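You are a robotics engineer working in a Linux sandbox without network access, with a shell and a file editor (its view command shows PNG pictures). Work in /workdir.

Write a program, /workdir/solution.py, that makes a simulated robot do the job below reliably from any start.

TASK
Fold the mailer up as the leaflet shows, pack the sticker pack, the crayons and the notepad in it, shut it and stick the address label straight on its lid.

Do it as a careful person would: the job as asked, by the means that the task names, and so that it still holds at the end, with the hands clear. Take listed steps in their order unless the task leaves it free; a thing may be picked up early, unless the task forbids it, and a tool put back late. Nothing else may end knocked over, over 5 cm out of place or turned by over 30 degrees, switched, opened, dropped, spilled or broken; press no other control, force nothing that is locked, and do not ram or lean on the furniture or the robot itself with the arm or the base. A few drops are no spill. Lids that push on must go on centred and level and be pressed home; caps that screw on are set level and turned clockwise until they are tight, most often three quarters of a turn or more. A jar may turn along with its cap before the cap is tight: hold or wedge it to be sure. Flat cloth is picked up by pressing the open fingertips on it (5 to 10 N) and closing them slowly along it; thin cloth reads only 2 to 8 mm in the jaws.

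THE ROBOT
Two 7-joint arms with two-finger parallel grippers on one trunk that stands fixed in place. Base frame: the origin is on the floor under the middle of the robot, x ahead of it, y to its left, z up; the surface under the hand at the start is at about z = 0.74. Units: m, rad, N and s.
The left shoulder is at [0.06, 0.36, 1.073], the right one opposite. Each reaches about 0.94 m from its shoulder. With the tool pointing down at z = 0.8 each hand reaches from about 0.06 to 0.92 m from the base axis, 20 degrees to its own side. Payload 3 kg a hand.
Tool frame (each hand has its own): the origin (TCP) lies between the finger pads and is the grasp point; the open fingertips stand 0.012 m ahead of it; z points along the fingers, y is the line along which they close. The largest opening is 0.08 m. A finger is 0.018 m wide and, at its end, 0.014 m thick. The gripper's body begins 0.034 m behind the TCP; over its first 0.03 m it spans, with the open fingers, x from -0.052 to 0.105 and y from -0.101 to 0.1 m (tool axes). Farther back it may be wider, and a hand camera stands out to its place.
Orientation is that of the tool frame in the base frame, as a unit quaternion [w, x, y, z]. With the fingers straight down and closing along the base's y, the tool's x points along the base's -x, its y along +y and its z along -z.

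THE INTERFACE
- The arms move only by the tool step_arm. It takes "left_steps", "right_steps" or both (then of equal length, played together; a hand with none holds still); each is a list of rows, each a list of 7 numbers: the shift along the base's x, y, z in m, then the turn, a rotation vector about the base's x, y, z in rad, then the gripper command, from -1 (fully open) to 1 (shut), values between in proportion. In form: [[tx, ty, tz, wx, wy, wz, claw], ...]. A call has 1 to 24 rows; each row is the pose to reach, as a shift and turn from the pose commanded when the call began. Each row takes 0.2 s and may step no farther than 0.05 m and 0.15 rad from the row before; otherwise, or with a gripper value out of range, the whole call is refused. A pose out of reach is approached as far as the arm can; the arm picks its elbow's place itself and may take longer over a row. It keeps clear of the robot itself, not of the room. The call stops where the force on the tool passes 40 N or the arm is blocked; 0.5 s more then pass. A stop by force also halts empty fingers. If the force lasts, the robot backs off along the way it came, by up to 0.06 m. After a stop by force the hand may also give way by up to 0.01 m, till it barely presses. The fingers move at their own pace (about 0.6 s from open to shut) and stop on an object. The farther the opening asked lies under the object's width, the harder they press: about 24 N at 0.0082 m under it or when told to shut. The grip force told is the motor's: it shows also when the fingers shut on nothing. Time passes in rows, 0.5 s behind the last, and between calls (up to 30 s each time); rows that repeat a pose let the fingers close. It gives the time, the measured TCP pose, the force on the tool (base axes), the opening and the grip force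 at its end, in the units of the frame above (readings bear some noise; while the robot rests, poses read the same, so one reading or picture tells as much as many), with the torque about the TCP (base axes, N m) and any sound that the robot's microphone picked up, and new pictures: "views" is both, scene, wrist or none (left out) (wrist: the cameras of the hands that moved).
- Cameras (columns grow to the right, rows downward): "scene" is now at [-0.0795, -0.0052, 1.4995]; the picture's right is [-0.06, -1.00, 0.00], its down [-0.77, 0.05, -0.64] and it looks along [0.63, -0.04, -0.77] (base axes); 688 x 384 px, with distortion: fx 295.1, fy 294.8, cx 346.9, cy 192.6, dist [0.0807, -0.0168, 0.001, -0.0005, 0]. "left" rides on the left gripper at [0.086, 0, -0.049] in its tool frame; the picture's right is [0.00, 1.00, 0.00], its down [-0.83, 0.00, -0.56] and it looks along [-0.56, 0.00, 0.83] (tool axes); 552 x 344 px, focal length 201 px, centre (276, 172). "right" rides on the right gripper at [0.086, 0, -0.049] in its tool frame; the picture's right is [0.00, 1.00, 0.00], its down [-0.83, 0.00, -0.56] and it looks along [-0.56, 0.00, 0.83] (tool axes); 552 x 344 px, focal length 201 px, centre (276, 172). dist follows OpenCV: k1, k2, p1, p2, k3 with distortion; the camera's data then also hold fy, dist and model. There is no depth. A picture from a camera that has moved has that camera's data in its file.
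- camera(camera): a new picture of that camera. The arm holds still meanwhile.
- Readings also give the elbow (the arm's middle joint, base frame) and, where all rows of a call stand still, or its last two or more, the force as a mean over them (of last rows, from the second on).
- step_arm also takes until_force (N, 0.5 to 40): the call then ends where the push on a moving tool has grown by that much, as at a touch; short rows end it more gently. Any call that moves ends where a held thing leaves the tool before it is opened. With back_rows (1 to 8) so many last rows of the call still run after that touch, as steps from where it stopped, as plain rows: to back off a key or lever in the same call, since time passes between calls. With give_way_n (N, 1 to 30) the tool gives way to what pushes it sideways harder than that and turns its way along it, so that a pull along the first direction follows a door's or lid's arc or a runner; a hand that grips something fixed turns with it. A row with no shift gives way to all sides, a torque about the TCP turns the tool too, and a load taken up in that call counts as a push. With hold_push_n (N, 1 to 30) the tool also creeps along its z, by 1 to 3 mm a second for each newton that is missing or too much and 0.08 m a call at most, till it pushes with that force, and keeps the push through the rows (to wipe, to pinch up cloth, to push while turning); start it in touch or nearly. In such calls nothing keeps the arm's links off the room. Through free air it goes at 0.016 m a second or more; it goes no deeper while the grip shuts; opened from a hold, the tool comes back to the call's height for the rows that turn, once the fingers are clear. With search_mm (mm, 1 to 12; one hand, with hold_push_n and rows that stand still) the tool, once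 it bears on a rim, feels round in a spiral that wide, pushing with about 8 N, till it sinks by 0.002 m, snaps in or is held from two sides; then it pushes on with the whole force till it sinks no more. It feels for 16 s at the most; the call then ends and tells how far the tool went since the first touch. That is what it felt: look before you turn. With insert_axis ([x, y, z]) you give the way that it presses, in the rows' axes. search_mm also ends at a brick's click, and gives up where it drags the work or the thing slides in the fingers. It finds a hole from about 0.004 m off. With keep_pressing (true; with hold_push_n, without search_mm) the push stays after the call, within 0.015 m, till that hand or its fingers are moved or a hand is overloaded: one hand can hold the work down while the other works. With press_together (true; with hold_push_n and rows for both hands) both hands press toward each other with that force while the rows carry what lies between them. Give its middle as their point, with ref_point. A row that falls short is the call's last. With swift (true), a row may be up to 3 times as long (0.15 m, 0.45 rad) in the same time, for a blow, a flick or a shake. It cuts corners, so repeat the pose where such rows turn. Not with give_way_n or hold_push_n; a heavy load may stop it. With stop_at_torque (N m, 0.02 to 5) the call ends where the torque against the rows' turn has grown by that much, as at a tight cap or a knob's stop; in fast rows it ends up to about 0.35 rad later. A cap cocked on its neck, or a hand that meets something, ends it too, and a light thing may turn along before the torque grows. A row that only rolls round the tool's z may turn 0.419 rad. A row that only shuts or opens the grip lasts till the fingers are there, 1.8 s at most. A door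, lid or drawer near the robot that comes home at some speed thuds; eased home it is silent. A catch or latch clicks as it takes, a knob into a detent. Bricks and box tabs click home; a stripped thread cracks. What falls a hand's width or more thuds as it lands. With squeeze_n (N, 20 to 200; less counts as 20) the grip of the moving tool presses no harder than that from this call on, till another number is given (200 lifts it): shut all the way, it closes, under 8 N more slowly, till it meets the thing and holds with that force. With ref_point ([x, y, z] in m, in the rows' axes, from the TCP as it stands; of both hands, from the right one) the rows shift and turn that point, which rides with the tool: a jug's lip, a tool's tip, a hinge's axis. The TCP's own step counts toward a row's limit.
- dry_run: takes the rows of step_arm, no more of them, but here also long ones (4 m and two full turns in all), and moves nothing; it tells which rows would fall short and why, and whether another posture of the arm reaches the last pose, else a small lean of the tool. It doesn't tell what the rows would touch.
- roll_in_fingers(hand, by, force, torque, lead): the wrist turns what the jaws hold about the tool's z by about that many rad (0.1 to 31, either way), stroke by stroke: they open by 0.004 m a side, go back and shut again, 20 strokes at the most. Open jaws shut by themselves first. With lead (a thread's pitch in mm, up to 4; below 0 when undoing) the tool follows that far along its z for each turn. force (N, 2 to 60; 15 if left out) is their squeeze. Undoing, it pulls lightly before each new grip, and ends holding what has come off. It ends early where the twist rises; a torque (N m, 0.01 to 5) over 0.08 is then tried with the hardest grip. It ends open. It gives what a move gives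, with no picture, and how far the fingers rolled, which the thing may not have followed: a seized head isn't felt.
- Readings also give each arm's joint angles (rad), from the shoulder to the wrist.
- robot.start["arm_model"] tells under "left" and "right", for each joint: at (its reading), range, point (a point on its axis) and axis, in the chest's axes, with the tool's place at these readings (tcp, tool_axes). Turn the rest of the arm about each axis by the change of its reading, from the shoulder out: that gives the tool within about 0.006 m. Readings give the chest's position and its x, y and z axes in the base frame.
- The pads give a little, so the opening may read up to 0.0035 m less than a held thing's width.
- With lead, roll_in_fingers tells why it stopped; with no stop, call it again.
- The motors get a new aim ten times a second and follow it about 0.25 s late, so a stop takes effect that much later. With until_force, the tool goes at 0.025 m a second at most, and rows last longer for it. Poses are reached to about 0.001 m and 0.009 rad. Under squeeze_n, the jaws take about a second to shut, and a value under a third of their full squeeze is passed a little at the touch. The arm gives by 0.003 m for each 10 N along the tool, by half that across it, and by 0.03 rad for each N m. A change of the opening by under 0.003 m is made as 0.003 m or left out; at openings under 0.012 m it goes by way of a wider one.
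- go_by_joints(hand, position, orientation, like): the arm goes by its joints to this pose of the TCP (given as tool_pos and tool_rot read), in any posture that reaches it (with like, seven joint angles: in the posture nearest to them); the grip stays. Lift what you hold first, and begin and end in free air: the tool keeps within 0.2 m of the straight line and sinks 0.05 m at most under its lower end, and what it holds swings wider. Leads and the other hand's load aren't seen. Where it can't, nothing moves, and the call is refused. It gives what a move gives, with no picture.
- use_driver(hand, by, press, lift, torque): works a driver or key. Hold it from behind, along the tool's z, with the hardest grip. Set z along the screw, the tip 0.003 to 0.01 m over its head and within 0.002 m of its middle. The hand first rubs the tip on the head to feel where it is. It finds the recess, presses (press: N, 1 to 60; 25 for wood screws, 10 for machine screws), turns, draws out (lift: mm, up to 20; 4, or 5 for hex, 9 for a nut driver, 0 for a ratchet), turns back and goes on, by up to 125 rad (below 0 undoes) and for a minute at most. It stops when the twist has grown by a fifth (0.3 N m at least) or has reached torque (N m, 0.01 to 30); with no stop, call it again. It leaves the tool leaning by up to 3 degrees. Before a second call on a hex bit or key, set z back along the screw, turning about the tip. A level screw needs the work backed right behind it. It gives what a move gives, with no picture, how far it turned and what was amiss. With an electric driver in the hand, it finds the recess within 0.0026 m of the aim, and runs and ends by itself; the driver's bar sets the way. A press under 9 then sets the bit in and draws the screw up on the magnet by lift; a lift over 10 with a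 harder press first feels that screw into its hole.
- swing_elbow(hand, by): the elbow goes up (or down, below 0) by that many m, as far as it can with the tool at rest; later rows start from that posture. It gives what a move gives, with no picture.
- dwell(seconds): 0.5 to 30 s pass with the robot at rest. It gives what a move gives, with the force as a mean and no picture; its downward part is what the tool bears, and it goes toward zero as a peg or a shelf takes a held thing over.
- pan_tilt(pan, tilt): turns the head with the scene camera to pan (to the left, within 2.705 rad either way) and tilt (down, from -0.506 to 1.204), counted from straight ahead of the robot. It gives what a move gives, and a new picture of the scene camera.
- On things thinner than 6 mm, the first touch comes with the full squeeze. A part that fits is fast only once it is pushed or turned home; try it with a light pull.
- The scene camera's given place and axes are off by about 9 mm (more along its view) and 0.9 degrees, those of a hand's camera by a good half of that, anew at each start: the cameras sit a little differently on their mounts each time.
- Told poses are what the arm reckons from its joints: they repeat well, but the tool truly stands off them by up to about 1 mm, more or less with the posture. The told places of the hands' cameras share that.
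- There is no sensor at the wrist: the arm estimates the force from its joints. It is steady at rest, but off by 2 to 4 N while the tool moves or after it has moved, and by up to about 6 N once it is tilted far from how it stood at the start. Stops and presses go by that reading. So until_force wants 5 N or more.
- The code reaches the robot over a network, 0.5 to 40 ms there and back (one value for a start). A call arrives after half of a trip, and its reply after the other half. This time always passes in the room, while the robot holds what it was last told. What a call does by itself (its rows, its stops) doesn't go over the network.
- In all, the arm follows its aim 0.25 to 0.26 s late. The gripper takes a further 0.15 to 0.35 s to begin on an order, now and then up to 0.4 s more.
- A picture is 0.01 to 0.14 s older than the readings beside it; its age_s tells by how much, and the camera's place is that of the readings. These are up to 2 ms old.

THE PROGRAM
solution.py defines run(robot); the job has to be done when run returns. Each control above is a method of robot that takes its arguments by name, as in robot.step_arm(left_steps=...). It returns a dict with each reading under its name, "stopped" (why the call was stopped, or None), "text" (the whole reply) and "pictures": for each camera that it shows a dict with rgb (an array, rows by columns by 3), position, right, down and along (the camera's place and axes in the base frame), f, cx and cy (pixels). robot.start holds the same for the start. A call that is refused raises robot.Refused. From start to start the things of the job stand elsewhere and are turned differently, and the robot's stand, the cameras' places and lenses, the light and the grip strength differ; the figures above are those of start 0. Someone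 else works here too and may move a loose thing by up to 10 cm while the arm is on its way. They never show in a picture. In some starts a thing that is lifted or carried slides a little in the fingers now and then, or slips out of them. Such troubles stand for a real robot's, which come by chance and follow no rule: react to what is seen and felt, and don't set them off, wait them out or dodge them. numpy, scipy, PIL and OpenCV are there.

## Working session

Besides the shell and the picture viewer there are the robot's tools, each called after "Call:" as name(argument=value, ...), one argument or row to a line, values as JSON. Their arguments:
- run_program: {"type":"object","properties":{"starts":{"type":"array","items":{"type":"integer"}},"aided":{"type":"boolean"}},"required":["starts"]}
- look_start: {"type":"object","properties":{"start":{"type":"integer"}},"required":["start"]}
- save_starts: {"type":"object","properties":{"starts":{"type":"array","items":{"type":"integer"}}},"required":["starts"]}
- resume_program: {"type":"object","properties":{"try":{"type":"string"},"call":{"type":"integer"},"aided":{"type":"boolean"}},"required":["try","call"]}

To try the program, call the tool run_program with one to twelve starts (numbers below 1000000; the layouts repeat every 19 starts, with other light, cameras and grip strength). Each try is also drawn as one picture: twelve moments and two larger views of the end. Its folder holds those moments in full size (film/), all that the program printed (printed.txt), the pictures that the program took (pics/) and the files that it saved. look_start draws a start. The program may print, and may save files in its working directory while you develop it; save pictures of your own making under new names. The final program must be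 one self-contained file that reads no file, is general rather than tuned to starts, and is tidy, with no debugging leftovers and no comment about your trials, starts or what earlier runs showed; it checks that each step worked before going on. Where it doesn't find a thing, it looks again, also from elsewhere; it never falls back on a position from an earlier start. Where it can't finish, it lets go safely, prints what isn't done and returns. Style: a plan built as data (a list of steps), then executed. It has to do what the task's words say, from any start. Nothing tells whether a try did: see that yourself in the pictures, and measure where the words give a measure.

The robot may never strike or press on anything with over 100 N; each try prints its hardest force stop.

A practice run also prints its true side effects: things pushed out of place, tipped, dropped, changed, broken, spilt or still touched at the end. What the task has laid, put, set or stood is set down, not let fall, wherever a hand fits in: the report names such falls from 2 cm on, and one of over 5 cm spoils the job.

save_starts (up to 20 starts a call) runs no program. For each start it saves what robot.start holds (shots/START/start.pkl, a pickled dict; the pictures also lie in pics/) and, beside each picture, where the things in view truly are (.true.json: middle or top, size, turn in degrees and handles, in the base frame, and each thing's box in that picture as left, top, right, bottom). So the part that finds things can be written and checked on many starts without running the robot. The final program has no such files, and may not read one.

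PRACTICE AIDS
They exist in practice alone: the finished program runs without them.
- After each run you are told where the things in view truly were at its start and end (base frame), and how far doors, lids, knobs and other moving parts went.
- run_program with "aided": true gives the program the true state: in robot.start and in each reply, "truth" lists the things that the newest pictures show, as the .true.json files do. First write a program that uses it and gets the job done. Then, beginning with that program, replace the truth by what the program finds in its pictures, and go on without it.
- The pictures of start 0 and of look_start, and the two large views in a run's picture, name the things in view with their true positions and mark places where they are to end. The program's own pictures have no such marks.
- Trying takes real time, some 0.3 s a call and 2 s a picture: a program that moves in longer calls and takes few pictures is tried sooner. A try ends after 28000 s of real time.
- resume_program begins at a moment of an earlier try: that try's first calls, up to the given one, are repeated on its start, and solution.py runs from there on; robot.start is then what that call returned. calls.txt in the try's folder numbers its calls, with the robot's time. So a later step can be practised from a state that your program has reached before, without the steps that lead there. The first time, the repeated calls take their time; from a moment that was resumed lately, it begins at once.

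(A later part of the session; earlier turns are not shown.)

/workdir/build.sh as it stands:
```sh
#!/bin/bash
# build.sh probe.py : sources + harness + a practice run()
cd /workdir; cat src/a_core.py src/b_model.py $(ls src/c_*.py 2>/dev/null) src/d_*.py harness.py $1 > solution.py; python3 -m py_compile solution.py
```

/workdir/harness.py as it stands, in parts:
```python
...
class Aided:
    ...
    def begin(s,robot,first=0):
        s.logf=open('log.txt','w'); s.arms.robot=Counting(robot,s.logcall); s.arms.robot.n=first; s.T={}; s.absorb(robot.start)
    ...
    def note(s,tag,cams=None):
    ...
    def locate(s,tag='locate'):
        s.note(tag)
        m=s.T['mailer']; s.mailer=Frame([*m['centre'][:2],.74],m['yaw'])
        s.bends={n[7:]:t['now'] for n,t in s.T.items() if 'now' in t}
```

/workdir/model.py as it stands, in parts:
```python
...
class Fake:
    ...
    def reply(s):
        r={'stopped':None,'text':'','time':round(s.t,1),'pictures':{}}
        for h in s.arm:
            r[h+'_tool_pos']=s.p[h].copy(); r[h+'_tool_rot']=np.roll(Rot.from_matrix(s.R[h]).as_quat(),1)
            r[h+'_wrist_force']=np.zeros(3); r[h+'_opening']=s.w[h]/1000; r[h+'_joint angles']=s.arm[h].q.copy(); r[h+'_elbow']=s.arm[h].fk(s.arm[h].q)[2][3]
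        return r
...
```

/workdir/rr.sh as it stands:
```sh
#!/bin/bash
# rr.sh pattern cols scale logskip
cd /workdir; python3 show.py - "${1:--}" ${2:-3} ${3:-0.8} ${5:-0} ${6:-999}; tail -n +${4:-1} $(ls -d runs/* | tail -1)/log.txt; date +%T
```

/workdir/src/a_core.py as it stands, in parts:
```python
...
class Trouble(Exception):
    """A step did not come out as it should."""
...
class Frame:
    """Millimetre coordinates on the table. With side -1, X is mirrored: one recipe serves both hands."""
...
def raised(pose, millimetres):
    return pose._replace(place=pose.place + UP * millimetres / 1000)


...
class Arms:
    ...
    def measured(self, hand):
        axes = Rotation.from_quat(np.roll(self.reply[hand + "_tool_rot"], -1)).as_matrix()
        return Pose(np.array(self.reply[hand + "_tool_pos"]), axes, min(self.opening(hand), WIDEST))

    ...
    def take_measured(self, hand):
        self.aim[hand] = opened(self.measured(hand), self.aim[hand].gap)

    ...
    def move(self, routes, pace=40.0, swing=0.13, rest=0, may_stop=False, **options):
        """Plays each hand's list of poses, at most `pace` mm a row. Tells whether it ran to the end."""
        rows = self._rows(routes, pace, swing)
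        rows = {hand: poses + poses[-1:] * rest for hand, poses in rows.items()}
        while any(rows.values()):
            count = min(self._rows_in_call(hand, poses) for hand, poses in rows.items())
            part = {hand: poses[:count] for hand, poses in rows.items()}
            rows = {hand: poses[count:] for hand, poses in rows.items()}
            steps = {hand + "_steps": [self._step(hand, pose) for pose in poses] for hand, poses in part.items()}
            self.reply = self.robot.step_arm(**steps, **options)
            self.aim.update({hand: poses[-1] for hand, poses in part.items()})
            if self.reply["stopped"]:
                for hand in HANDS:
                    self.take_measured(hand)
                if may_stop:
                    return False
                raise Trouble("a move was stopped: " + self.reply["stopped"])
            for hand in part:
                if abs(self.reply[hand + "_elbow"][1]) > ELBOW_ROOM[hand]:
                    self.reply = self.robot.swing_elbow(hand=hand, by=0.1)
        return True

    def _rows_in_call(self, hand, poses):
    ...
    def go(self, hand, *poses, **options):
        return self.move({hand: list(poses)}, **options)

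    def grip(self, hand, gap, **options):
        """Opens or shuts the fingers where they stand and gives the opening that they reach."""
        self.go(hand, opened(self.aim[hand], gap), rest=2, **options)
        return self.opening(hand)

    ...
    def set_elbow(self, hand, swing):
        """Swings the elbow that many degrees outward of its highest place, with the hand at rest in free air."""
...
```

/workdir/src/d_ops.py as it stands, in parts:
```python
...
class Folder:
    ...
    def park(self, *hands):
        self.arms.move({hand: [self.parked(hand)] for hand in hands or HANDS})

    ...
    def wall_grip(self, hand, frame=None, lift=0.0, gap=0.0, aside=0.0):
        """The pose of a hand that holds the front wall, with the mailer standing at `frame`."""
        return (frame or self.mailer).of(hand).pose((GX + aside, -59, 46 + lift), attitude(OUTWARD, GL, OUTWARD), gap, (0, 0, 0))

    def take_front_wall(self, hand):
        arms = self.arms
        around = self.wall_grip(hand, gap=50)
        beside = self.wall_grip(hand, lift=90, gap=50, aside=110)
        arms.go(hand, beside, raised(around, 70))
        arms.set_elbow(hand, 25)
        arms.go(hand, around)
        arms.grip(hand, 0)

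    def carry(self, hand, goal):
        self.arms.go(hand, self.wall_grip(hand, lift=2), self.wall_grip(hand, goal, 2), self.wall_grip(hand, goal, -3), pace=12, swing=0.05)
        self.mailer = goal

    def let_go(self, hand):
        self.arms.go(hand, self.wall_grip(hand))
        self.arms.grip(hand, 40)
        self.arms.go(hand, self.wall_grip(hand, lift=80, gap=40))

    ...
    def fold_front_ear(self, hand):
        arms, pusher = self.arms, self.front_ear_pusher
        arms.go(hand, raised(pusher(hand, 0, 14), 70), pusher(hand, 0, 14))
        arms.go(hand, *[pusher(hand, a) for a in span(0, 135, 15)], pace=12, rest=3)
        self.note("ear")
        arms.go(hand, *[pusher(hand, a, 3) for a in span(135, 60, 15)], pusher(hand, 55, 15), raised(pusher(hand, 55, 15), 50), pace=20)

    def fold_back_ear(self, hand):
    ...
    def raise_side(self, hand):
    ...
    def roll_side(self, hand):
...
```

View /workdir/start0/pics/000_scene.png

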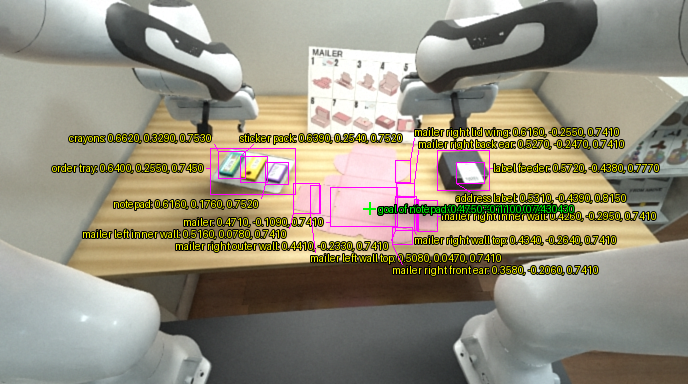

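```bash
cd /workdir; cat offline.py; cat model.py; cat tmp/t.py; cat viz.py; cat show.py; nproc; free -g
```

```text
import sys,json,glob; sys.path.insert(0,'/workdir')
import model
exec(''.join(open(f).read() for f in ['src/a_core.py','src/b_model.py']+sorted(glob.glob('src/c_*.py'))+sorted(glob.glob('src/d_*.py'))))
EDGE=[e-.008 for e in (.303,.418,.282,.295,.297,.248,.331,.333,.354,.291,.354,.325,.337,.398,.289,.242,.284,.279,.375)]
WALL=[.72,.82,.78,.77,.71,.64,.72,.69,.65,.73,.69,.68,.66,.86,.75,.64,.68,.66,.71]
def layout(s):
    T={t['name']:t for f in glob.glob(f'shots/{s}/pics/*.true.json') for t in json.load(open(f))['things']}
    st,lb=T['sticker pack'],T['address label']
    tray=('tray',np.array([*st['centre'][:2],.751]),turn(UP,st['yaw']),np.array([.08,.12,.011]))
    R=turn(UP,lb['yaw']); fd=('feeder',np.array([*lb['centre'][:2],.7775])+R[:,1]*.029,R,np.array([.06,.072,.0385]))
    leaf=('leaflet',np.array([EDGE[s]+.46,0,.89]),np.eye(3),np.array([.02,.25,.15]))
    wall=('wall',np.array([.3,WALL[s]+.05,1.]),np.eye(3),np.array([2,.05,1.]))
    return T,[tray,fd,leaf,wall]
def panel_boxes(frame,bends):
    out=[]; P=fold(bends)
    for n,p in PANELS.items():
        A,b=P[n]; L=[(p.outline.min(0),p.outline.max(0))]; g=np.sign(p.pivot[0])
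        if 'wing' in n: L=[((87,165),(136,210)),((87,143),(122,218)),((87,125),(104,226))]
        if 'ear' in n: e=np.sign(p.pivot[1]); L=[((95,62*e),(150,102*e)),((95,62*e),(130,114*e))]
        for lo,hi in L:
            lo,hi=(np.array(v,float)*(g if len(L)>1 else 1,1) for v in (lo,hi))
            out.append(('m '+n,frame.world(A@np.array([*(lo+hi)/2,1.5])+b),frame.axes@A,np.array([*abs(hi-lo)/2,1.5])/1000))
    return out
class Dry(Folder):
    def __init__(s,start):
        s.T,obst=layout(start); s.fake=model.Fake(start,obst); s.fake.edge=EDGE[start]
        Folder.__init__(s,s.fake); s.fake.chains=s.arms.chains; s.edge=EDGE[start]; m=s.T['mailer']; s.mailer=Frame([*m['centre'][:2],.74],m['yaw'])
        s.hide=(); s.fake.extra=lambda:[b for b in panel_boxes(s.mailer,s.bends) if b[0][2:] not in s.hide]
    def note(s,tag,cams=None): s.fake.tag=s.op+'>'+tag
    def locate(s,tag=''): pass
    def do(s,op,*a,**k): s.op=s.fake.tag=op+''.join(' '+x[0] for x in a if isinstance(x,str)); getattr(s,op)(*a,**k)
def swung(pose,deg,h='right'):
    """joints for pose with the elbow swung outward by about deg"""
    a=model.Arm(h); q,e=a.ik(pose.place,pose.axes,np.array(ELBOWS_UP),100)
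    def ang(q):
        P=a.fk(q)[2]; u=P[4]-P[1]; u/=np.linalg.norm(u); up=UP-u*u[2]; up/=np.linalg.norm(up); out=np.cross(u,up)*SIDE[h]
        return np.degrees(np.arctan2((P[3]-P[1])@out,(P[3]-P[1])@up))
    for i in range(400):
        d=deg-ang(q)
        if abs(d)<.5: break
        t,T,P,A=a.fk(q); J=np.vstack([np.cross(A,t-P).T,A.T]); n=np.linalg.svd(J)[2][-1]
        n*=np.sign((ang(q+1e-3*n)-ang(q))*d); q,e=a.ik(pose.place,pose.axes,q+n*min(.05,abs(d)/100),3)
    return q,a.fk(q)[2][3]
"""Offline stand-in for the robot: kinematics and clearances only."""
import numpy as np, pickle
from scipy.spatial.transform import Rotation as Rot
START=pickle.load(open('/workdir/shots/0/start.pkl','rb'))
CH=np.array([0,0,1.073])
def rodr(a,t):
    K=np.array([[0,-a[2],a[1]],[a[2],0,-a[0]],[-a[1],a[0],0]]); return np.eye(3)+np.sin(t)*K+(1-np.cos(t))*K@K
class Arm:
    def __init__(s,h):
        m=START['arm_model'][h]; s.h=h
        s.q0=np.array(m['at']); s.lim=np.array(m['range']); s.P=np.array(m['point'])+CH
        s.A=np.array(m['axis']); s.A/=np.linalg.norm(s.A,axis=1)[:,None]
        s.t=np.array(m['tcp'])+CH; s.T=Rot.from_matrix(np.array(m['tool_axes']).T).as_matrix(); s.q=s.q0.copy()
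    def fk(s,q):
        R=np.eye(3); d=np.zeros(3); P=[];A=[]
        for i in range(7):
            p=R@s.P[i]+d; a=R@s.A[i]; P.append(p);A.append(a)
            Q=rodr(a,q[i]-s.q0[i]); R=Q@R; d=Q@(d-p)+p
        return R@s.t+d,R@s.T,np.array(P),np.array(A)
    def ik(s,p,R,q=None,n=40):
        q=(s.q if q is None else q).copy()
        for it in range(n):
            t,T,P,A=s.fk(q); e=np.r_[p-t,0.3*Rot.from_matrix(R@T.T).as_rotvec()]
            J=np.vstack([np.cross(A,t-P).T,0.3*A.T])
            lo=q-s.lim[:,0]; hi=s.lim[:,1]-q
            push=np.clip(0.25-lo,0,1)-np.clip(0.25-hi,0,1)
            if np.linalg.norm(e)<2e-4 and it>=3: break
            w=np.ones(7)
            for k in range(3):
                Jw=J*w; Ji=Jw.T@np.linalg.inv(Jw@Jw.T+1e-5*np.eye(6))
                dq=w*(Ji@e)+(w*((np.eye(7)-Ji@Jw)@(push*0.4)) if it<6 else 0)
                bad=((q+dq<s.lim[:,0])|(q+dq>s.lim[:,1]))&(w>0)&(np.minimum(lo,hi)<1e-3)
                if not bad.any(): break
                w[bad]=0
            m=np.abs(dq).max()
            q=np.clip(q+dq*min(1,0.25/max(m,1e-9)),s.lim[:,0],s.lim[:,1])
        t,T,P,A=s.fk(q)
        return q,np.linalg.norm(np.r_[p-t,0.3*Rot.from_matrix(R@T.T).as_rotvec()])
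    def capsules(s):
        t,T,P,A=s.fk(s.q); z=T[:,2]; tip=t+0.012*z
        y5=A[5]*(1 if s.h=='right' else -1); w=P[4]; f=A[4]*np.sign(A[4]@(w-P[3]))
        e5=w-0.384*f; j7=tip-0.219*z
        return [('upper',P[0],P[2],.075),('elbow',P[3]-.06*A[3],P[3]+.06*A[3],.062),('fore',e5,w-.22*f,.062),
                ('bar',w-.2*f+.04*y5,w+.09*y5,.04),('cap',w+.07*y5,w,.05),('l6',w,j7,.048),('j7',tip-.19*z,tip-.258*z,.045),('l7',tip-.155*z,tip-.16*z,.05)]
def hand_boxes(w):
    """(name, centre, half) in the tool frame, m"""
    B=[('slab',(0,0,-46),(20,104,12)),('slab',(0,0,-88),(30,104,30)),('box',(-40,0,-73),(12,17,23)),('cam',(97,0,-73),(20,21,22)),('strut',(42,0,-98),(14,6,8)),('strut',(68,0,-86),(14,6,8))]
    for g in (1,-1): B+=[('finger',(0,g*(w/2+7),2),(9,7,10)),('finger',(0,g*(w/2+12),-21),(9,12,13))]
    return [(n,np.array(c)/1000,np.array(h)/1000) for n,c,h in B]
def box_points(c,h):
    g=[np.linspace(-a,a,max(2,int(2*a/0.012)+1)) for a in h]
    P=np.stack(np.meshgrid(*g,indexing='ij'),-1).reshape(-1,3); return c+P[(np.abs(np.abs(P)-h)<1e-9).sum(1)>=1]
_cache={}
def hand_points(w):
    k=int(round(w/4))*4
    if k not in _cache:
        L=[(n,box_points(c,h)) for n,c,h in hand_boxes(k)]
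        _cache[k]=(np.vstack([p for n,p in L]),np.concatenate([[n]*len(p) for n,p in L]))
    return _cache[k]
def sd_box(P,c,h):
    d=np.abs(P-c)-h; return np.linalg.norm(np.maximum(d,0),axis=-1)+np.minimum(d.max(-1),0)
def sd_cap(P,a,b,r):
    u=b-a; t=np.clip((P-a)@u/(u@u),0,1); return np.linalg.norm(P-a-t[:,None]*u,axis=1)-r
class Fake:
    class Refused(Exception): pass
    def __init__(s,start=0,obstacles=()):
        st=pickle.load(open(f'/workdir/shots/{start}/start.pkl','rb')); s.start=st
        s.arm={h:Arm(h) for h in ('left','right')}; s.w={h:80 for h in s.arm}; s.p={};s.R={}
        for h,a in s.arm.items():
            a.q=np.array(st[h+'_joint angles']); s.p[h],s.R[h]=a.fk(a.q)[:2]
        s.obst=list(obstacles)+[('stand',np.array([-.03,0,.64]),np.eye(3),np.array([.2,.6,.1]))]
        s.t=0; s.worst={}; s.tag=''; s.extra=None; s.trace=[]
    def cloud(s,h):
        P,n=hand_points(s.w[h]); P=P@s.R[h].T+s.p[h]; r=np.zeros(len(P)); caps=s.arm[h].capsules()
        C=np.vstack([np.linspace(a,b,6) for _,a,b,_ in caps])
        return np.vstack([P,C]),np.r_[r,np.repeat([c[3] for c in caps],6)],np.r_[n,np.repeat([c[0] for c in caps],6)],caps
    def note(s,kind,v,what):
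        k=(s.tag,kind)
        if k not in s.worst or v<s.worst[k][0]: s.worst[k]=(v,what)
    def check(s,moved):
        C={h:s.cloud(h) for h in s.arm}
        P,r,n,_=C['left']; Q=(P-s.p['right'])@s.R['right']
        for name,d in [(m,sd_box(Q,c,h)) for m,c,h in hand_boxes(s.w['right'])]+[(m,sd_cap(P,a,b,q)) for m,a,b,q in C['right'][3]]:
            i=np.argmin(d-r); s.note('arms',1000*(d-r)[i],f'{n[i]}/{name}')
        for h in moved:
            P,r,n,_=C[h]; body=n!='finger'
            on=P[:,0]>s.edge; z=np.where(on&body,P[:,2]-r-.74,1); i=np.argmin(z); s.note('table',1000*z[i],f'{h[0]} {n[i]}')
            for name,c,R,half in s.obst+(s.extra() if s.extra else []):
                d=sd_box((P-c)@R,0,half)-r
                if name.startswith('m '): d=np.where(body,d,1)
                if name=='stand': d=np.where((n=='upper'),1,d)
                i=np.argmin(d); s.note('mailer' if name.startswith('m ') else 'room',1000*d[i],f'{h[0]} {n[i]}/{name}')
    edge=0.24
    def reply(s):
        r={'stopped':None,'text':'','time':round(s.t,1),'pictures':{}}
        for h in s.arm:
            r[h+'_tool_pos']=s.p[h].copy(); r[h+'_tool_rot']=np.roll(Rot.from_matrix(s.R[h]).as_quat(),1)
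            r[h+'_wrist_force']=np.zeros(3); r[h+'_opening']=s.w[h]/1000; r[h+'_joint angles']=s.arm[h].q.copy(); r[h+'_elbow']=s.arm[h].fk(s.arm[h].q)[2][3]
        return r
    def step_arm(s,left_steps=None,right_steps=None,**k):
        rows={h:r for h,r in (('left',left_steps),('right',right_steps)) if r}; base={h:(s.p[h],s.R[h]) for h in rows}
        for i in range(len(next(iter(rows.values())))):
            change=False
            for h,r in rows.items():
                if i and r[i]==r[i-1]: continue
                change=True
                s.p[h]=base[h][0]+r[i][:3]; s.R[h]=Rot.from_rotvec(r[i][3:6]).as_matrix()@base[h][1]; s.w[h]=(1-r[i][6])*40
                a=s.arm[h]; a.q,e=a.ik(s.p[h],s.R[h]); m=np.minimum(a.q-a.lim[:,0],a.lim[:,1]-a.q)
                s.note('reach',np.degrees(m.min()) if e<1e-3 else -1000*e,f'{h[0]} j{m.argmin()+1}')
            if change: s.check(rows); s.note('elbow',640-1000*s.arm['left'].fk(s.arm['left'].q)[2][3][1],'')
            s.t+=.2
        s.t+=.5; return s.reply()
    def go_by_joints(s,hand,position,orientation,like=None):
        a=s.arm[hand]; p=np.array(position); R=Rot.from_quat(np.roll(orientation,-1)).as_matrix()
        q,e=a.ik(p,R,np.array(like),200); q0=a.q.copy()
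        for t in np.linspace(0,1,8)[1:]:
            a.q=q0+(q-q0)*t; s.p[hand],s.R[hand]=a.fk(a.q)[:2]; s.check([hand])
        s.p[hand],s.R[hand]=p,R; s.t+=3; return s.reply()
    def swing_elbow(s,hand,by):
        a=s.arm[hand]; c=s.chains[hand]
        if c.swing(a.q)>11: a.q=a.ik(s.p[hand],s.R[hand],c.swung(a.q,11,400))[0]
        s.t+=2; s.swings=getattr(s,'swings',0)+1; return s.reply()
    def dwell(s,seconds): s.t+=seconds; return s.reply()
    def report(s,limits=dict(reach=3,arms=15,table=6,room=10,mailer=3,elbow=160),everything=False):
        out=[]
        for tag in dict.fromkeys(k[0] for k in s.worst):
            L=[f'{k[1]} {v[0]:.0f} ({v[1]})' for k,v in s.worst.items() if k[0]==tag and (everything or v[0]<limits[k[1]])]
            if L: out.append(f'{tag}: '+', '.join(L))
        return out
exec(open('offline.py').read())
d=Dry(0); d.mailer=Frame([.379,-.08,.74],-90); d.bends={'front wall':81,'back wall':76}
d.do('park'); d.do('set_elbows',ELBOWS_UP); d.fake.worst={}
d.do('hold_side_down','right')
for a in span(76,160,5):
    d.bends['back wall']=min(a,158); d.fake.tag='deep'; d.arms.aim['left']=d.arms.aim['left'] if a>76 else d.arms.aim['left']
    if a==76: d.fake.tag='to'
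    d.arms.go('left',d.lid_pusher('left',a),pace=100)
print(d.fake.report(everything=True)[-1])
for y,work,hold in ((-.08,'left','right'),(0.01,'right','left')):
    d=Dry(0); d.mailer=Frame([.42,y,.74],-90); d.bends={'front wall':90,'back wall':90}
    d.do('park'); d.do('set_elbows',ELBOWS_UP)
    d.fake.worst={}
    d.do('take_front_wall',hold)
    d.hide=tuple(n for n in PANELS if n.startswith(work) and 'wing' not in n)
    d.do('fold_back_ear',work); d.do('fold_front_ear',work); d.do('raise_side',work); d.do('roll_side',work)
    r=d.fake.reply()
    print(work,np.round(r['left_elbow'],2),np.round(r['right_elbow'],2)); print('   '+'\n   '.join(d.fake.report(dict(reach=3,arms=18,table=6,room=10,mailer=10,elbow=160))))
import cv2, json, numpy as np
def loadpic(base):
    c=json.load(open(base+'.json')); c={k:(np.array(v) if isinstance(v,list) else v) for k,v in c.items()}
    c['rgb']=cv2.imread(base+'.png')[:,:,::-1].copy(); return c
def project(c,P):
    d=np.asarray(P,float)-c['position']; z=d@c['along']; x=d@c['right']/z; y=d@c['down']/z
    if 'dist' in c:
        k1,k2,p1,p2,k3=c['dist']; r=x*x+y*y; g=1+k1*r+k2*r*r+k3*r**3
        x,y=x*g+2*p1*x*y+p2*(r+2*x*x), y*g+p1*(r+2*y*y)+2*p2*x*y
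    return np.stack([c['cx']+c['f']*x, c['cy']+c.get('fy',c['f'])*y],-1)
def rectify(c,o,yaw,xr,yr,res,z):
    xs=np.arange(xr[0],xr[1],res); ys=np.arange(yr[1],yr[0],-res)
    X,Y=np.meshgrid(xs,ys); ca,sa=np.cos(yaw),np.sin(yaw)
    P=np.stack([o[0]+ca*X-sa*Y,o[1]+sa*X+ca*Y,np.full_like(X,z)],-1)
    uv=project(c,P).astype(np.float32)
    return cv2.remap(c['rgb'],uv[...,0],uv[...,1],cv2.INTER_CUBIC)
def ray(c,uv):
    uv=np.asarray(uv,float); x=(uv[...,0]-c['cx'])/c['f']; y=(uv[...,1]-c['cy'])/c.get('fy',c['f'])
    if 'dist' in c:
        k1,k2,p1,p2,k3=c['dist']; x0,y0=x,y
        for _ in range(8):
            r=x*x+y*y; g=1+k1*r+k2*r*r+k3*r**3
            x,y=(x0-2*p1*x*y-p2*(r+2*x*x))/g,(y0-p1*(r+2*y*y)-2*p2*x*y)/g
    return x[...,None]*c['right']+y[...,None]*c['down']+c['along']
def back(c,uv,z):
    d=ray(c,uv); return c['position']+d*((z-c['position'][2])/d[...,2])[...,None]
import sys,glob,os,cv2,numpy as np
# show.py [run] [pattern] [cols] [scale] [first] [last] : montage of a run's pictures, and its log
a=sys.argv[1:]+['']*7
runs=sorted(glob.glob('runs/*'))
run=runs[-1] if a[0] in('','-') else [r for r in runs if os.path.basename(r).startswith(a[0])][-1]
fs=[f for f in sorted(glob.glob(run+'/pics/*'+(a[1] if a[1]!='-' else '')+'*.png')) if '/000_' not in f]
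cols=int(a[2] or 3); sc=float(a[3] or 1); fs=fs[int(a[4] or 0):int(a[5] or 999)]
ims=[]
for f in fs:
    i=cv2.imread(f)
    if 'scene' in f: i=cv2.resize(i[int(os.environ.get('Y0',70)):,int(os.environ.get('X0',210)):][:200,:321],(552,344),interpolation=cv2.INTER_CUBIC)
    else: i=i[::-1,::-1].copy()
    cv2.putText(i,os.path.basename(f)[:-4],(3,14),0,0.5,(0,0,255),1); ims.append(i)
if ims:
    while len(ims)%cols: ims.append(np.zeros_like(ims[0]))
    M=np.vstack([np.hstack(ims[i:i+cols]) for i in range(0,len(ims),cols)])
    cv2.imwrite('tmp/a.png',cv2.resize(M,None,fx=sc,fy=sc,interpolation=cv2.INTER_AREA if sc<1 else cv2.INTER_CUBIC))
else: cv2.imwrite("tmp/a.png",np.zeros((8,8,3),np.uint8))
print(run,len(fs))
2
               total        used        free      shared  buff/cache   available
Mem:               3           0           3           0           0           3
Swap:              0           0           0
```

```bash
cd /workdir; cat runs/036_start0/log.txt; echo; cat runs/039_start0/log.txt | head -40; ls runs/036_start0 runs/036_start0/film
```

```text
  #158 hooked: [mailer [0 1 3] yaw 0 tilt 1] LIW=8 LWT=10 FW=89 LFE=69 LOW=10 LBE=65 | l -167,-35,54 F 1,-0,-4 o80 e32 | r 75,-59,33 F 1,-1,5 o3 e22 emax 0.34
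  #162 up: [mailer [1 2 2] yaw 0 tilt 0] LIW=13 LWT=21 LFE=69 LOW=12 FW=88 LBE=65 | l -144,-30,59 F -3,-2,-2 o80 e32 | r 76,-58,33 F 2,-2,7 o3 e22 emax 0.32
  #166 up: [mailer [2 3 2] yaw -1 tilt 1] LIW=6 LWT=27 LFE=84 FW=89 LOW=39 LBE=65 BW=70 | l -121,-24,86 F -3,-0,-1 o74 e30 | r 76,-58,33 F 2,1,6 o3 e22 emax 0.30
  #170 up: [mailer [2 2 2] yaw -1 tilt 0] LIW=4 LWT=23 LFE=88 LOW=73 FW=89 LBE=82 | l -83,-11,95 F -3,-1,-0 o60 e28 | r 76,-58,33 F 1,2,6 o3 e22 emax 0.28
  #174 up: [mailer [2 1 2] yaw 0 tilt 0] LIW=8 LWT=34 FW=90 LOW=90 LFE=90 LBE=95 BW=68 | l -56,-5,89 F -3,-1,1 o55 e29 | r 76,-59,33 F 2,1,6 o3 e22 emax 0.29
  #179 rest: [mailer [ 1 -1  2] yaw 0 tilt 0] LWT=16 LFE=86 LOW=43 FW=90 LBE=66 BW=68 | l -125,-26,82 F 0,-1,-3 o76 e30 | r 75,-59,33 F -0,-0,6 o3 e22 emax 0.44
  #184 behind: [mailer [ 1 -1  2] yaw 0 tilt 0] FW=90 LWT=16 LOW=43 LBE=66 LFE=86 BW=68 | l -226,-12,65 F -1,-2,2 o30 e30 | r 75,-59,33 F 0,-2,6 o3 e22 emax 0.30
  #188 roll: [mailer [ 1 -1  1] yaw 0 tilt 0] LIW=4 LWT=21 FW=90 LOW=52 LFE=87 LBE=71 | l -180,-12,76 F -2,1,0 o30 e29 | r 75,-60,33 F -0,-1,6 o3 e22 emax 0.29
  #192 roll: [mailer [ 1 -1  2] yaw 0 tilt 0] LIW=4 LWT=21 LOW=74 FW=90 LFE=88 LBE=82 | l -140,-11,81 F -1,0,-2 o30 e28 | r 75,-59,33 F 0,-1,6 o3 e22 emax 0.28
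  #196 roll: [mailer [ 1 -1  1] yaw 0 tilt 0] LWT=23 LIW=4 LOW=90 LFE=90 FW=90 LBE=91 | l -134,-12,75 F -3,1,0 o65 e28 | r 75,-59,33 F 1,-1,6 o3 e22 emax 0.28
  #200 roll: [mailer [ 1 -1  1] yaw 0 tilt 0] LWT=54 LOW=90 LIW=12 LFE=90 LBE=100 FW=90 | l -121,-12,63 F -4,1,2 o64 e27 | r 75,-59,33 F 1,-1,6 o3 e22 emax 0.27
  #204 roll: [mailer [3 0 1] yaw 0 tilt 0] LWT=52 LOW=91 LIW=28 LFE=110 LBE=101 FW=90 | l -115,-11,59 F -15,-3,18 o63 e26 | r 77,-60,33 F 5,-2,4 o3 e22 emax 0.26
  #208 roll: [mailer [5 0 1] yaw -1 tilt 0] LWT=26 LOW=90 LIW=90 LFE=90 LBE=93 FW=90 | l -98,-9,48 F -2,0,15 o66 e25 | r 78,-59,33 F 8,-2,6 o3 e22 emax 0.25
  #212 roll: [mailer [5 0 1] yaw -1 tilt 0] LWT=20 LOW=90 LIW=101 LFE=90 LBE=92 FW=90 BW=68 | l -89,-8,38 F 1,-1,34 o67 e25 | r 78,-59,33 F 7,-1,5 o3 e22 emax 0.25
213 t=278 l -78,-8,41 F 1,-0,3 o45 e25 | r 77,-60,33 F 0,0,0 o3 e22 stopped in row 6 (left hand): the force on the tool passed its limit a 

  #103 locate: bw~79 bw~80 | l -330,430,190 F -2,1,2 o0 e36 | r 330,430,190 F 1,0,-1 o0 e36 emax 0.36
  #118 deep: [mailer [-1 -5  2] yaw 2 tilt 0] L=25 FW=81 RBE=-5 BW=140 | l 0,-44,56 F -0,4,4 o0 e19 | r 187,0,4 F -0,-1,14 o70 e30 emax 0.36
  #122 held: [mailer [-1 -5  2] yaw 2 tilt 0] L=22 FW=81 RBE=-12 BW=142 | l 0,-45,55 F 0,3,2 o0 e19 | r 187,0,4 F 0,-1,14 o70 e30 emax 0.19
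  #135 BACK: bw~84 bw~85 [mailer [-1 -5  1] yaw 1 tilt 0] L=10 | l -411,22,190 F 2,0,-2 o0 e36 | r 247,68,190 F 1,1,0 o0 e37 emax 0.36
      136 step_arm 249.0 [ 0.3 -0.4 -0.2  2.9 -0.   0.6 -0.3] 3 y-0.38
      137 step_arm 250.1 [ 0.4 -0.4 -0.2  3.   0.   0.5 -0.6] 6 y-0.40
      138 step_arm 251.6 [ 1.  -0.8 -1.2  3.  -0.9  0.7 -0.3] 41 y-0.57
      139 swing_elbow 252.4 [ 1.  -0.8 -1.2  3.  -0.9  0.7 -0.3] 40 y-0.57
      140 step_arm 253.6 [ 1.  -0.8 -1.2  3.  -0.9  0.7 -0.3] 40 y-0.57
140 t=254 l -410,35,190 F -1,-0,-1 o0 e36 | r 202,-27,140 F 2,1,0 o42 e57  right hand out of reach, approached as far as the arm can: row 1 (row 1: the arm would meet the robot's body; short by 0.013 m and 0.122 rad)
      141 swing_elbow 254.4 [ 1.  -0.8 -1.2  3.  -0.9  0.7 -0.3] 40 y-0.57
      142 step_arm 255.7 [ 1.  -0.8 -1.2  3.  -0.9  0.7 -0.3] 40 y-0.57
142 t=256 l -410,35,190 F -1,0,-1 o0 e36 | r 202,-27,139 F 2,1,-0 o50 e57  right hand out of reach, approached as far as the arm can: row 1 (row 1: the arm would meet the robot's body; short by 0.034 m and 0.0 rad)
      143 swing_elbow 256.4 [ 1.  -0.8 -1.2  3.  -0.9  0.7 -0.3] 40 y-0.57
      144 step_arm 258.2 [ 1.  -0.8 -1.2  3.  -0.9  0.7 -0.3] 40 y-0.57
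      145 swing_elbow 259.0 [ 1.  -0.8 -1.2  3.  -0.9  0.7 -0.3] 40 y-0.57
  #150 carried: [mailer [ -2 -46   1] yaw -3 tilt 0] L=10 BW=84 FW=81 | l -410,10,190 F 0,-2,-2 o0 e36 | r 203,-34,137 F -1,0,0 o0 e40 emax 0.36
  #163 ear: [mailer [ 75 -63   1] yaw -7 tilt 0] L=9 BW=76 | l -51,9,29 F -0,1,-1 o30 e16 | r 203,-34,136 F -1,-1,0 o0 e40 emax 0.36
  #170 ear: bw~74 bw~76 bw~76 [mailer [ 75 -63   1] yaw -7 tilt 0] L=9 | l -77,-16,36 F -0,-0,-2 o0 e17 | r 203,-34,136 F -0,-1,-1 o0 e40 emax 0.22
  #174 ears: bw~74 bw~76 bw~76 [mailer [ 75 -63   1] yaw -7 tilt 0] L=9 | l -149,-35,84 F 1,-0,-1 o0 e25 | r 203,-34,136 F -0,-1,-0 o0 e40 emax 0.25
  #184 up: bw~74 bw~76 bw~76 [mailer [ 75 -63   1] yaw -7 tilt 0] L=9 | l -55,-5,90 F -1,-0,-1 o54 e21 | r 203,-34,136 F -0,1,1 o0 e40 emax 0.31
  #188 rest: bw~74 bw~76 bw~76 [mailer [ 75 -63   1] yaw -7 tilt 0] L=9 | l -125,-26,83 F -1,-1,-1 o76 e25 | r 203,-34,136 F -0,1,0 o0 e40 emax 0.25
  #197 roll: bw~74 bw~76 bw~76 [mailer [ 75 -63   1] yaw -7 tilt 0] L=9 | l -116,-12,62 F -1,-2,-0 o65 e21 | r 203,-34,136 F 0,-2,0 o0 e40 emax 0.28
  #201 roll: bw~74 bw~76 bw~76 [mailer [ 75 -63   1] yaw -7 tilt 0] L=9 | l -104,-13,52 F -0,-2,-1 o65 e20 | r 203,-34,136 F 0,-1,0 o0 e40 emax 0.20
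  #205 roll: bw~74 bw~76 bw~76 [mailer [ 75 -63   1] yaw -7 tilt 0] L=9 | l -94,-12,41 F -3,-0,-1 o65 e18 | r 203,-34,136 F -0,-1,0 o0 e40 emax 0.18
  #209 roll: bw~74 bw~76 bw~76 [mailer [ 75 -63   1] yaw -7 tilt 0] L=9 | l -92,-13,22 F 0,1,2 o65 e17 | r 203,-34,136 F 0,-1,0 o0 e40 emax 0.17
  #213 clamp: bw~74 bw~76 bw~76 [mailer [ 75 -63   1] yaw -7 tilt 0] L=9 | l -83,-12,18 F -1,0,0 o42 e17 | r 203,-34,136 F 0,-1,0 o0 e40 emax 0.17
  #217 clamp: bw~74 bw~76 bw~76 [mailer [ 75 -63   1] yaw -7 tilt 0] L=9 | l -88,-12,20 F 0,-0,-1 o28 e17 | r 203,-34,136 F -0,-1,0 o0 e40 emax 0.17
  #221 clamp: bw~74 bw~76 bw~76 [mailer [ 75 -63   1] yaw -7 tilt 0] L=9 | l -92,-12,21 F -1,0,0 o17 e17 | r 203,-34,136 F 0,-1,0 o0 e40 emax 0.17
  #225 clamp: bw~74 bw~76 bw~76 [mailer [ 75 -63   1] yaw -7 tilt 0] L=9 | l -95,-12,22 F -2,1,-0 o0 e17 | r 203,-34,136 F 0,-1,0 o0 e40 emax 0.17
  #230 open: bw~74 bw~76 bw~76 [mailer [ 75 -63   1] yaw -7 tilt 0] L=9 | l -95,-12,107 F -1,0,-3 o30 e23 | r 203,-34,136 F 0,-1,0 o0 e40 emax 0.23
  #242 END: bw~76 bw~76 [mailer [ 75 -63   1] yaw -7 tilt 0] L=9 | l -410,10,190 F -1,-1,1 o0 e43 | r 377,34,294 F 1,1,-1 o0 e38 emax 0.45
runs/036_start0:
calls.txt
film
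film.png
log.txt
pics
printed.txt
solution.py

runs/036_start0/film:
00_185s.png
01_206s.png
02_230s.png
03_242s.png
04_248s.png
05_253s.png
06_262s.png
07_267s.png
08_270s.png
09_271s.png
10_274s.png
11_277s.png
```

```bash
cd /workdir; python3 - <<'E'
import re
s=open('src/d_ops.py').read()
s=s.replace('''        beside = self.wall_grip(hand, lift=90, gap=50, aside=110)
        arms.go(hand, beside, raised(around, 70))
        arms.set_elbow(hand, 25)
        arms.go(hand, around)
        arms.grip(hand, 0)
''','''        arms.go(hand, raised(around, 70), around)
        if not 1.0 < arms.grip(hand, 0) < 8.0:
            raise Trouble("the front wall is not between the fingers")
''')
open('src/d_ops.py','w').write(s)
s=open('src/a_core.py').read()
s=s.replace('''            for hand in part:
                if abs(self.reply[hand + "_elbow"][1])''','''            for hand in part:
                if np.linalg.norm(self.measured(hand).place - self.aim[hand].place) > 0.02:
                    self.take_measured(hand)
                    raise Trouble(f"the {hand} hand fell short of its aim")
                if abs(self.reply[hand + "_elbow"][1])''')
open('src/a_core.py','w').write(s)
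E
cat > tmp/p.py <<'E'
class J(Aided,Folder): pass
def run(robot):
    j=J(robot); j.begin(robot,132); a=j.arms; j.quiet=True
    j.locate('BACK')
    j.cams=('left',)
    j.take_front_wall('right')
    j.carry('right',Frame([.42,-.08,.74],-90)); j.note('carried',('scene',))
    j.fold_back_ear('left'); j.fold_front_ear('left'); j.note('ears',('scene','left'))
    j.raise_side('left'); j.cams=('left','right'); j.roll_side('left')
    j.let_go('right'); j.park(); j.cams=('scene','left','right'); j.locate('END')
E
./build.sh tmp/p.py; sed -n '130,136p' runs/039_start0/calls.txt | cut -c1-150
```

```text
130 245.1 s step_arm
131 246.2 s step_arm
132 247.3 s step_arm
133 247.4 s camera
134 247.4 s camera
135 247.4 s camera
136 249.0 s step_arm
```

Call:
resume_program(
  try="039_start0",
  call=132,
  aided=true,
)

```text
start 0: the program crashed; ended at 270 s after 20 calls; force stops 0; side effects: mailer front is still touched; mailer left back ear is still touched; picture: runs/040_start0/film.png
truly, at the start (base frame, m): mailer middle [0.471, -0.109, 0.741], turned -103.0 degrees; sticker pack middle [0.639, 0.254, 0.752], turned -17.0 degrees; mailer inside top [0.475, -0.11, 0.743], turned -103.0 degrees; crayons middle [0.662, 0.329, 0.753], turned -15.0 degrees; notepad middle [0.616, 0.176, 0.752], turned -18.0 degrees; address label middle [0.531, -0.439, 0.815], turned -89.0 degrees; order tray middle [0.64, 0.255, 0.745], turned -17.0 degrees; mailer left inner wall middle [0.516, 0.078, 0.741], turned to 0.0 degrees (shut 90.0, open 0.0); mailer right wall top middle [0.434, -0.264, 0.741], turned to 0.0 degrees (shut 90.0, open 0.0); mailer right outer wall middle [0.441, -0.233, 0.741], turned to -0.0 degrees (shut 90.0, open 0.0);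 mailer right back ear middle [0.527, -0.247, 0.741], turned to 0.0 degrees (shut 90.0, open 0.0); mailer right inner wall middle [0.426, -0.295, 0.741], turned to 0.0 degrees (shut 90.0, open 0.0); mailer left wall top middle [0.508, 0.047, 0.741], turned to 0.0 degrees (shut 90.0, open 0.0); mailer right front ear middle [0.358, -0.206, 0.741], turned to -0.0 degrees (shut 90.0, open 0.0); mailer right lid wing middle [0.616, -0.255, 0.741], turned to 0.0 degrees (shut 90.0, open 0.0); label feeder middle [0.572, -0.438, 0.777], turned -89.0 degrees
truly, at the end (base frame, m): mailer middle [0.42, -0.082, 0.742], turned -90.0 degrees; sticker pack middle [0.64, 0.252, 0.752], turned -17.0 degrees; mailer inside top [0.424, -0.082, 0.743], turned -90.0 degrees; crayons middle [0.662, 0.328, 0.753], turned -15.0 degrees; notepad middle [0.613, 0.167, 0.752], turned -19.0 degrees; address label middle [0.531, -0.439, 0.815], turned -89.0 degrees; mailer left back ear middle [0.457, 0.014, 0.773], turned to 88.5 degrees (shut 90.0, open 0.0); mailer right front ear middle [0.36, -0.203, 0.769], turned to -0.9 degrees (shut 90.0, open 0.0); mailer left outer wall middle [0.42, 0.046, 0.742], turned to 0.0 degrees (shut 90.0, open 0.0); mailer left front ear middle [0.361, 0.039, 0.769], turned to -1.0 degrees (shut 90.0, open 0.0); mailer front wall middle [0.361, -0.082, 0.77], turned to 89.9 degrees (shut 90.0, open 0.0); mailer left wall top middle [0.42, 0.078, 0.742], turned to 0.3 degrees (shut 90.0, open 0.0); mailer right outer wall middle [0.42, -0.209, 0.742], turned to 0.1 degrees (shut 90.0, open 0.0); mailer back wall middle [0.483, -0.082, 0.77], turned to 81.8 degrees (shut 90.0, open 0.0); mailer left inner wall middle [0.42, 0.11, 0.742], turned to -0.0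 degrees (shut 90.0, open 0.0); mailer right wall top middle [0.42, -0.242, 0.742], turned to -0.2 degrees (shut 90.0, open 0.0)
truly, parts that move: mailer left inner wall turns from 90 (shut) to 0 (open) degrees: 0 at the start, 0 to 0 on the way, -0 at the end; mailer right wall top turns from 90 (shut) to 0 (open) degrees: 0 at the start, -0.4 to 0 on the way, -0.2 at the end; mailer right outer wall turns from 90 (shut) to 0 (open) degrees: -0 at the start, -0 to 0.1 on the way, 0.1 at the end; mailer right back ear turns from 90 (shut) to 0 (open) degrees: 0 at the start, -12 to 0 on the way, -1 at the end; mailer right inner wall turns from 90 (shut) to 0 (open) degrees: 0 at the start, 0 to 0.4 on the way, 0.2 at the end; mailer left wall top turns from 90 (shut) to 0 (open) degrees: 0 at the start, 0 to 0.3 on the way, 0.3 at the end; mailer right front ear turns from 90 (shut) to 0 (open) degrees: -0 at the start, -1 to -0 on the way, -0.9 at the end; mailer right lid wing turns from 90 (shut) to 0 (open) degrees: 0 at the start, 0 to 3.5 on the way, 1.2 at the end
Traceback (most recent call last):
  File "solution.py", line 580, in run
    j.fold_back_ear('left'); j.fold_front_ear('left'); j.note('ears',('scene','left'))
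    ~~~~~~~~~~~~~~~^^^^^^^^
  File "solution.py", line 483, in fold_back_ear
    arms.go(hand, *[pusher(hand, a) for a in span(0, 128, 12)], pace=12, rest=3)
    ~~~~~~~^^^^^^^^^^^^^^^^^^^^^^^^^^^^^^^^^^^^^^^^^^^^^^^^^^^^^^^^^^^^^^^^^^^^^
  File "solution.py", line 217, in go
    return self.move({hand: list(poses)}, **options)
           ~~~~~~~~~^^^^^^^^^^^^^^^^^^^^^^^^^^^^^^^^
  File "solution.py", line 201, in move
    raise Trouble(f"the {hand} hand fell short of its aim")
<run_path>.Trouble: the left hand fell short of its aim
```

```bash
cd /workdir; ./rr.sh - 6 0.46
```

```text
runs/040_start0 4
  #135 BACK: bw~84 bw~85 L=10 | l -330,430,190 F 2,0,-2 o0 e36 | r 330,430,190 F 1,0,0 o0 e37 emax 0.00
  #142 carried: [mailer [2 0 2] yaw 0 tilt 0] FW=90 BW=81 L=9 | l -410,10,190 F -1,0,-2 o0 e36 | r 76,-59,34 F -1,-0,10 o3 e21 emax 0.36
151 t=269 l -83,10,29 F -2,0,1 o31 e19 | r 76,-59,34 F 1,-1,10 o3 e21  left hand out of reach, approached as far as the arm can: row 4 (row 4: the arm would meet the other arm; short by 0.01 m and 0.087 rad)
152 t=270 l -83,10,29 F -1,1,0 o31 e19 | r 76,-59,34 F 1,-1,9 o3 e21  left hand out of reach, approached as far as the arm can: row 1 (row 1: the arm would meet the other arm; short by 0.011 m and 0.087 rad)
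13:07:04
```

View /workdir/runs/040_start0/film.png

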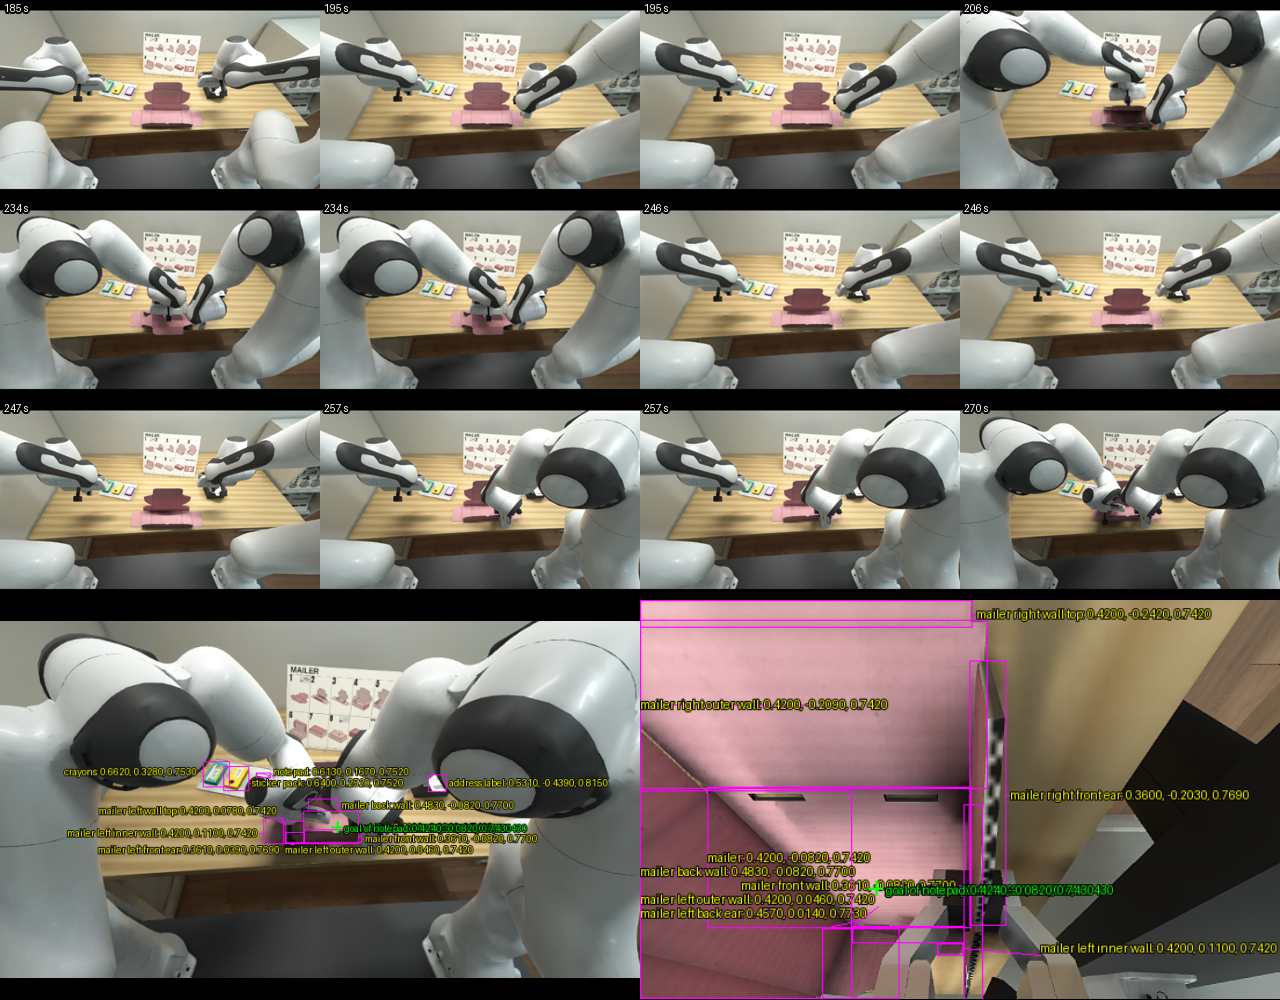

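```bash
cd /workdir; grep -l go_by_joints runs/*/log.txt; for r in 037 038; do echo == $r; grep -n -B1 -A1 go_by_joints runs/${r}_start0/log.txt | cut -c1-140 | head -24; done; cat runs/040_start0/calls.txt | sed -n '136,152p' | tr '\n' ';'
```

```text
runs/035_start0/log.txt
== 037
== 038
136 249.0 s step_arm;137 250.1 s step_arm;138 251.2 s step_arm;139 253.1 s step_arm;140 255.2 s step_arm;141 257.1 s step_arm;142 257.1 s camera;143 258.3 s step_arm;144 259.4 s step_arm;145 260.5 s step_arm;146 261.6 s step_arm;147 263.3 s step_arm;148 265.2 s step_arm;149 266.7 s step_arm;150 267.9 s step_arm;151 269.2 s step_arm;152 270.0 s step_arm;
```

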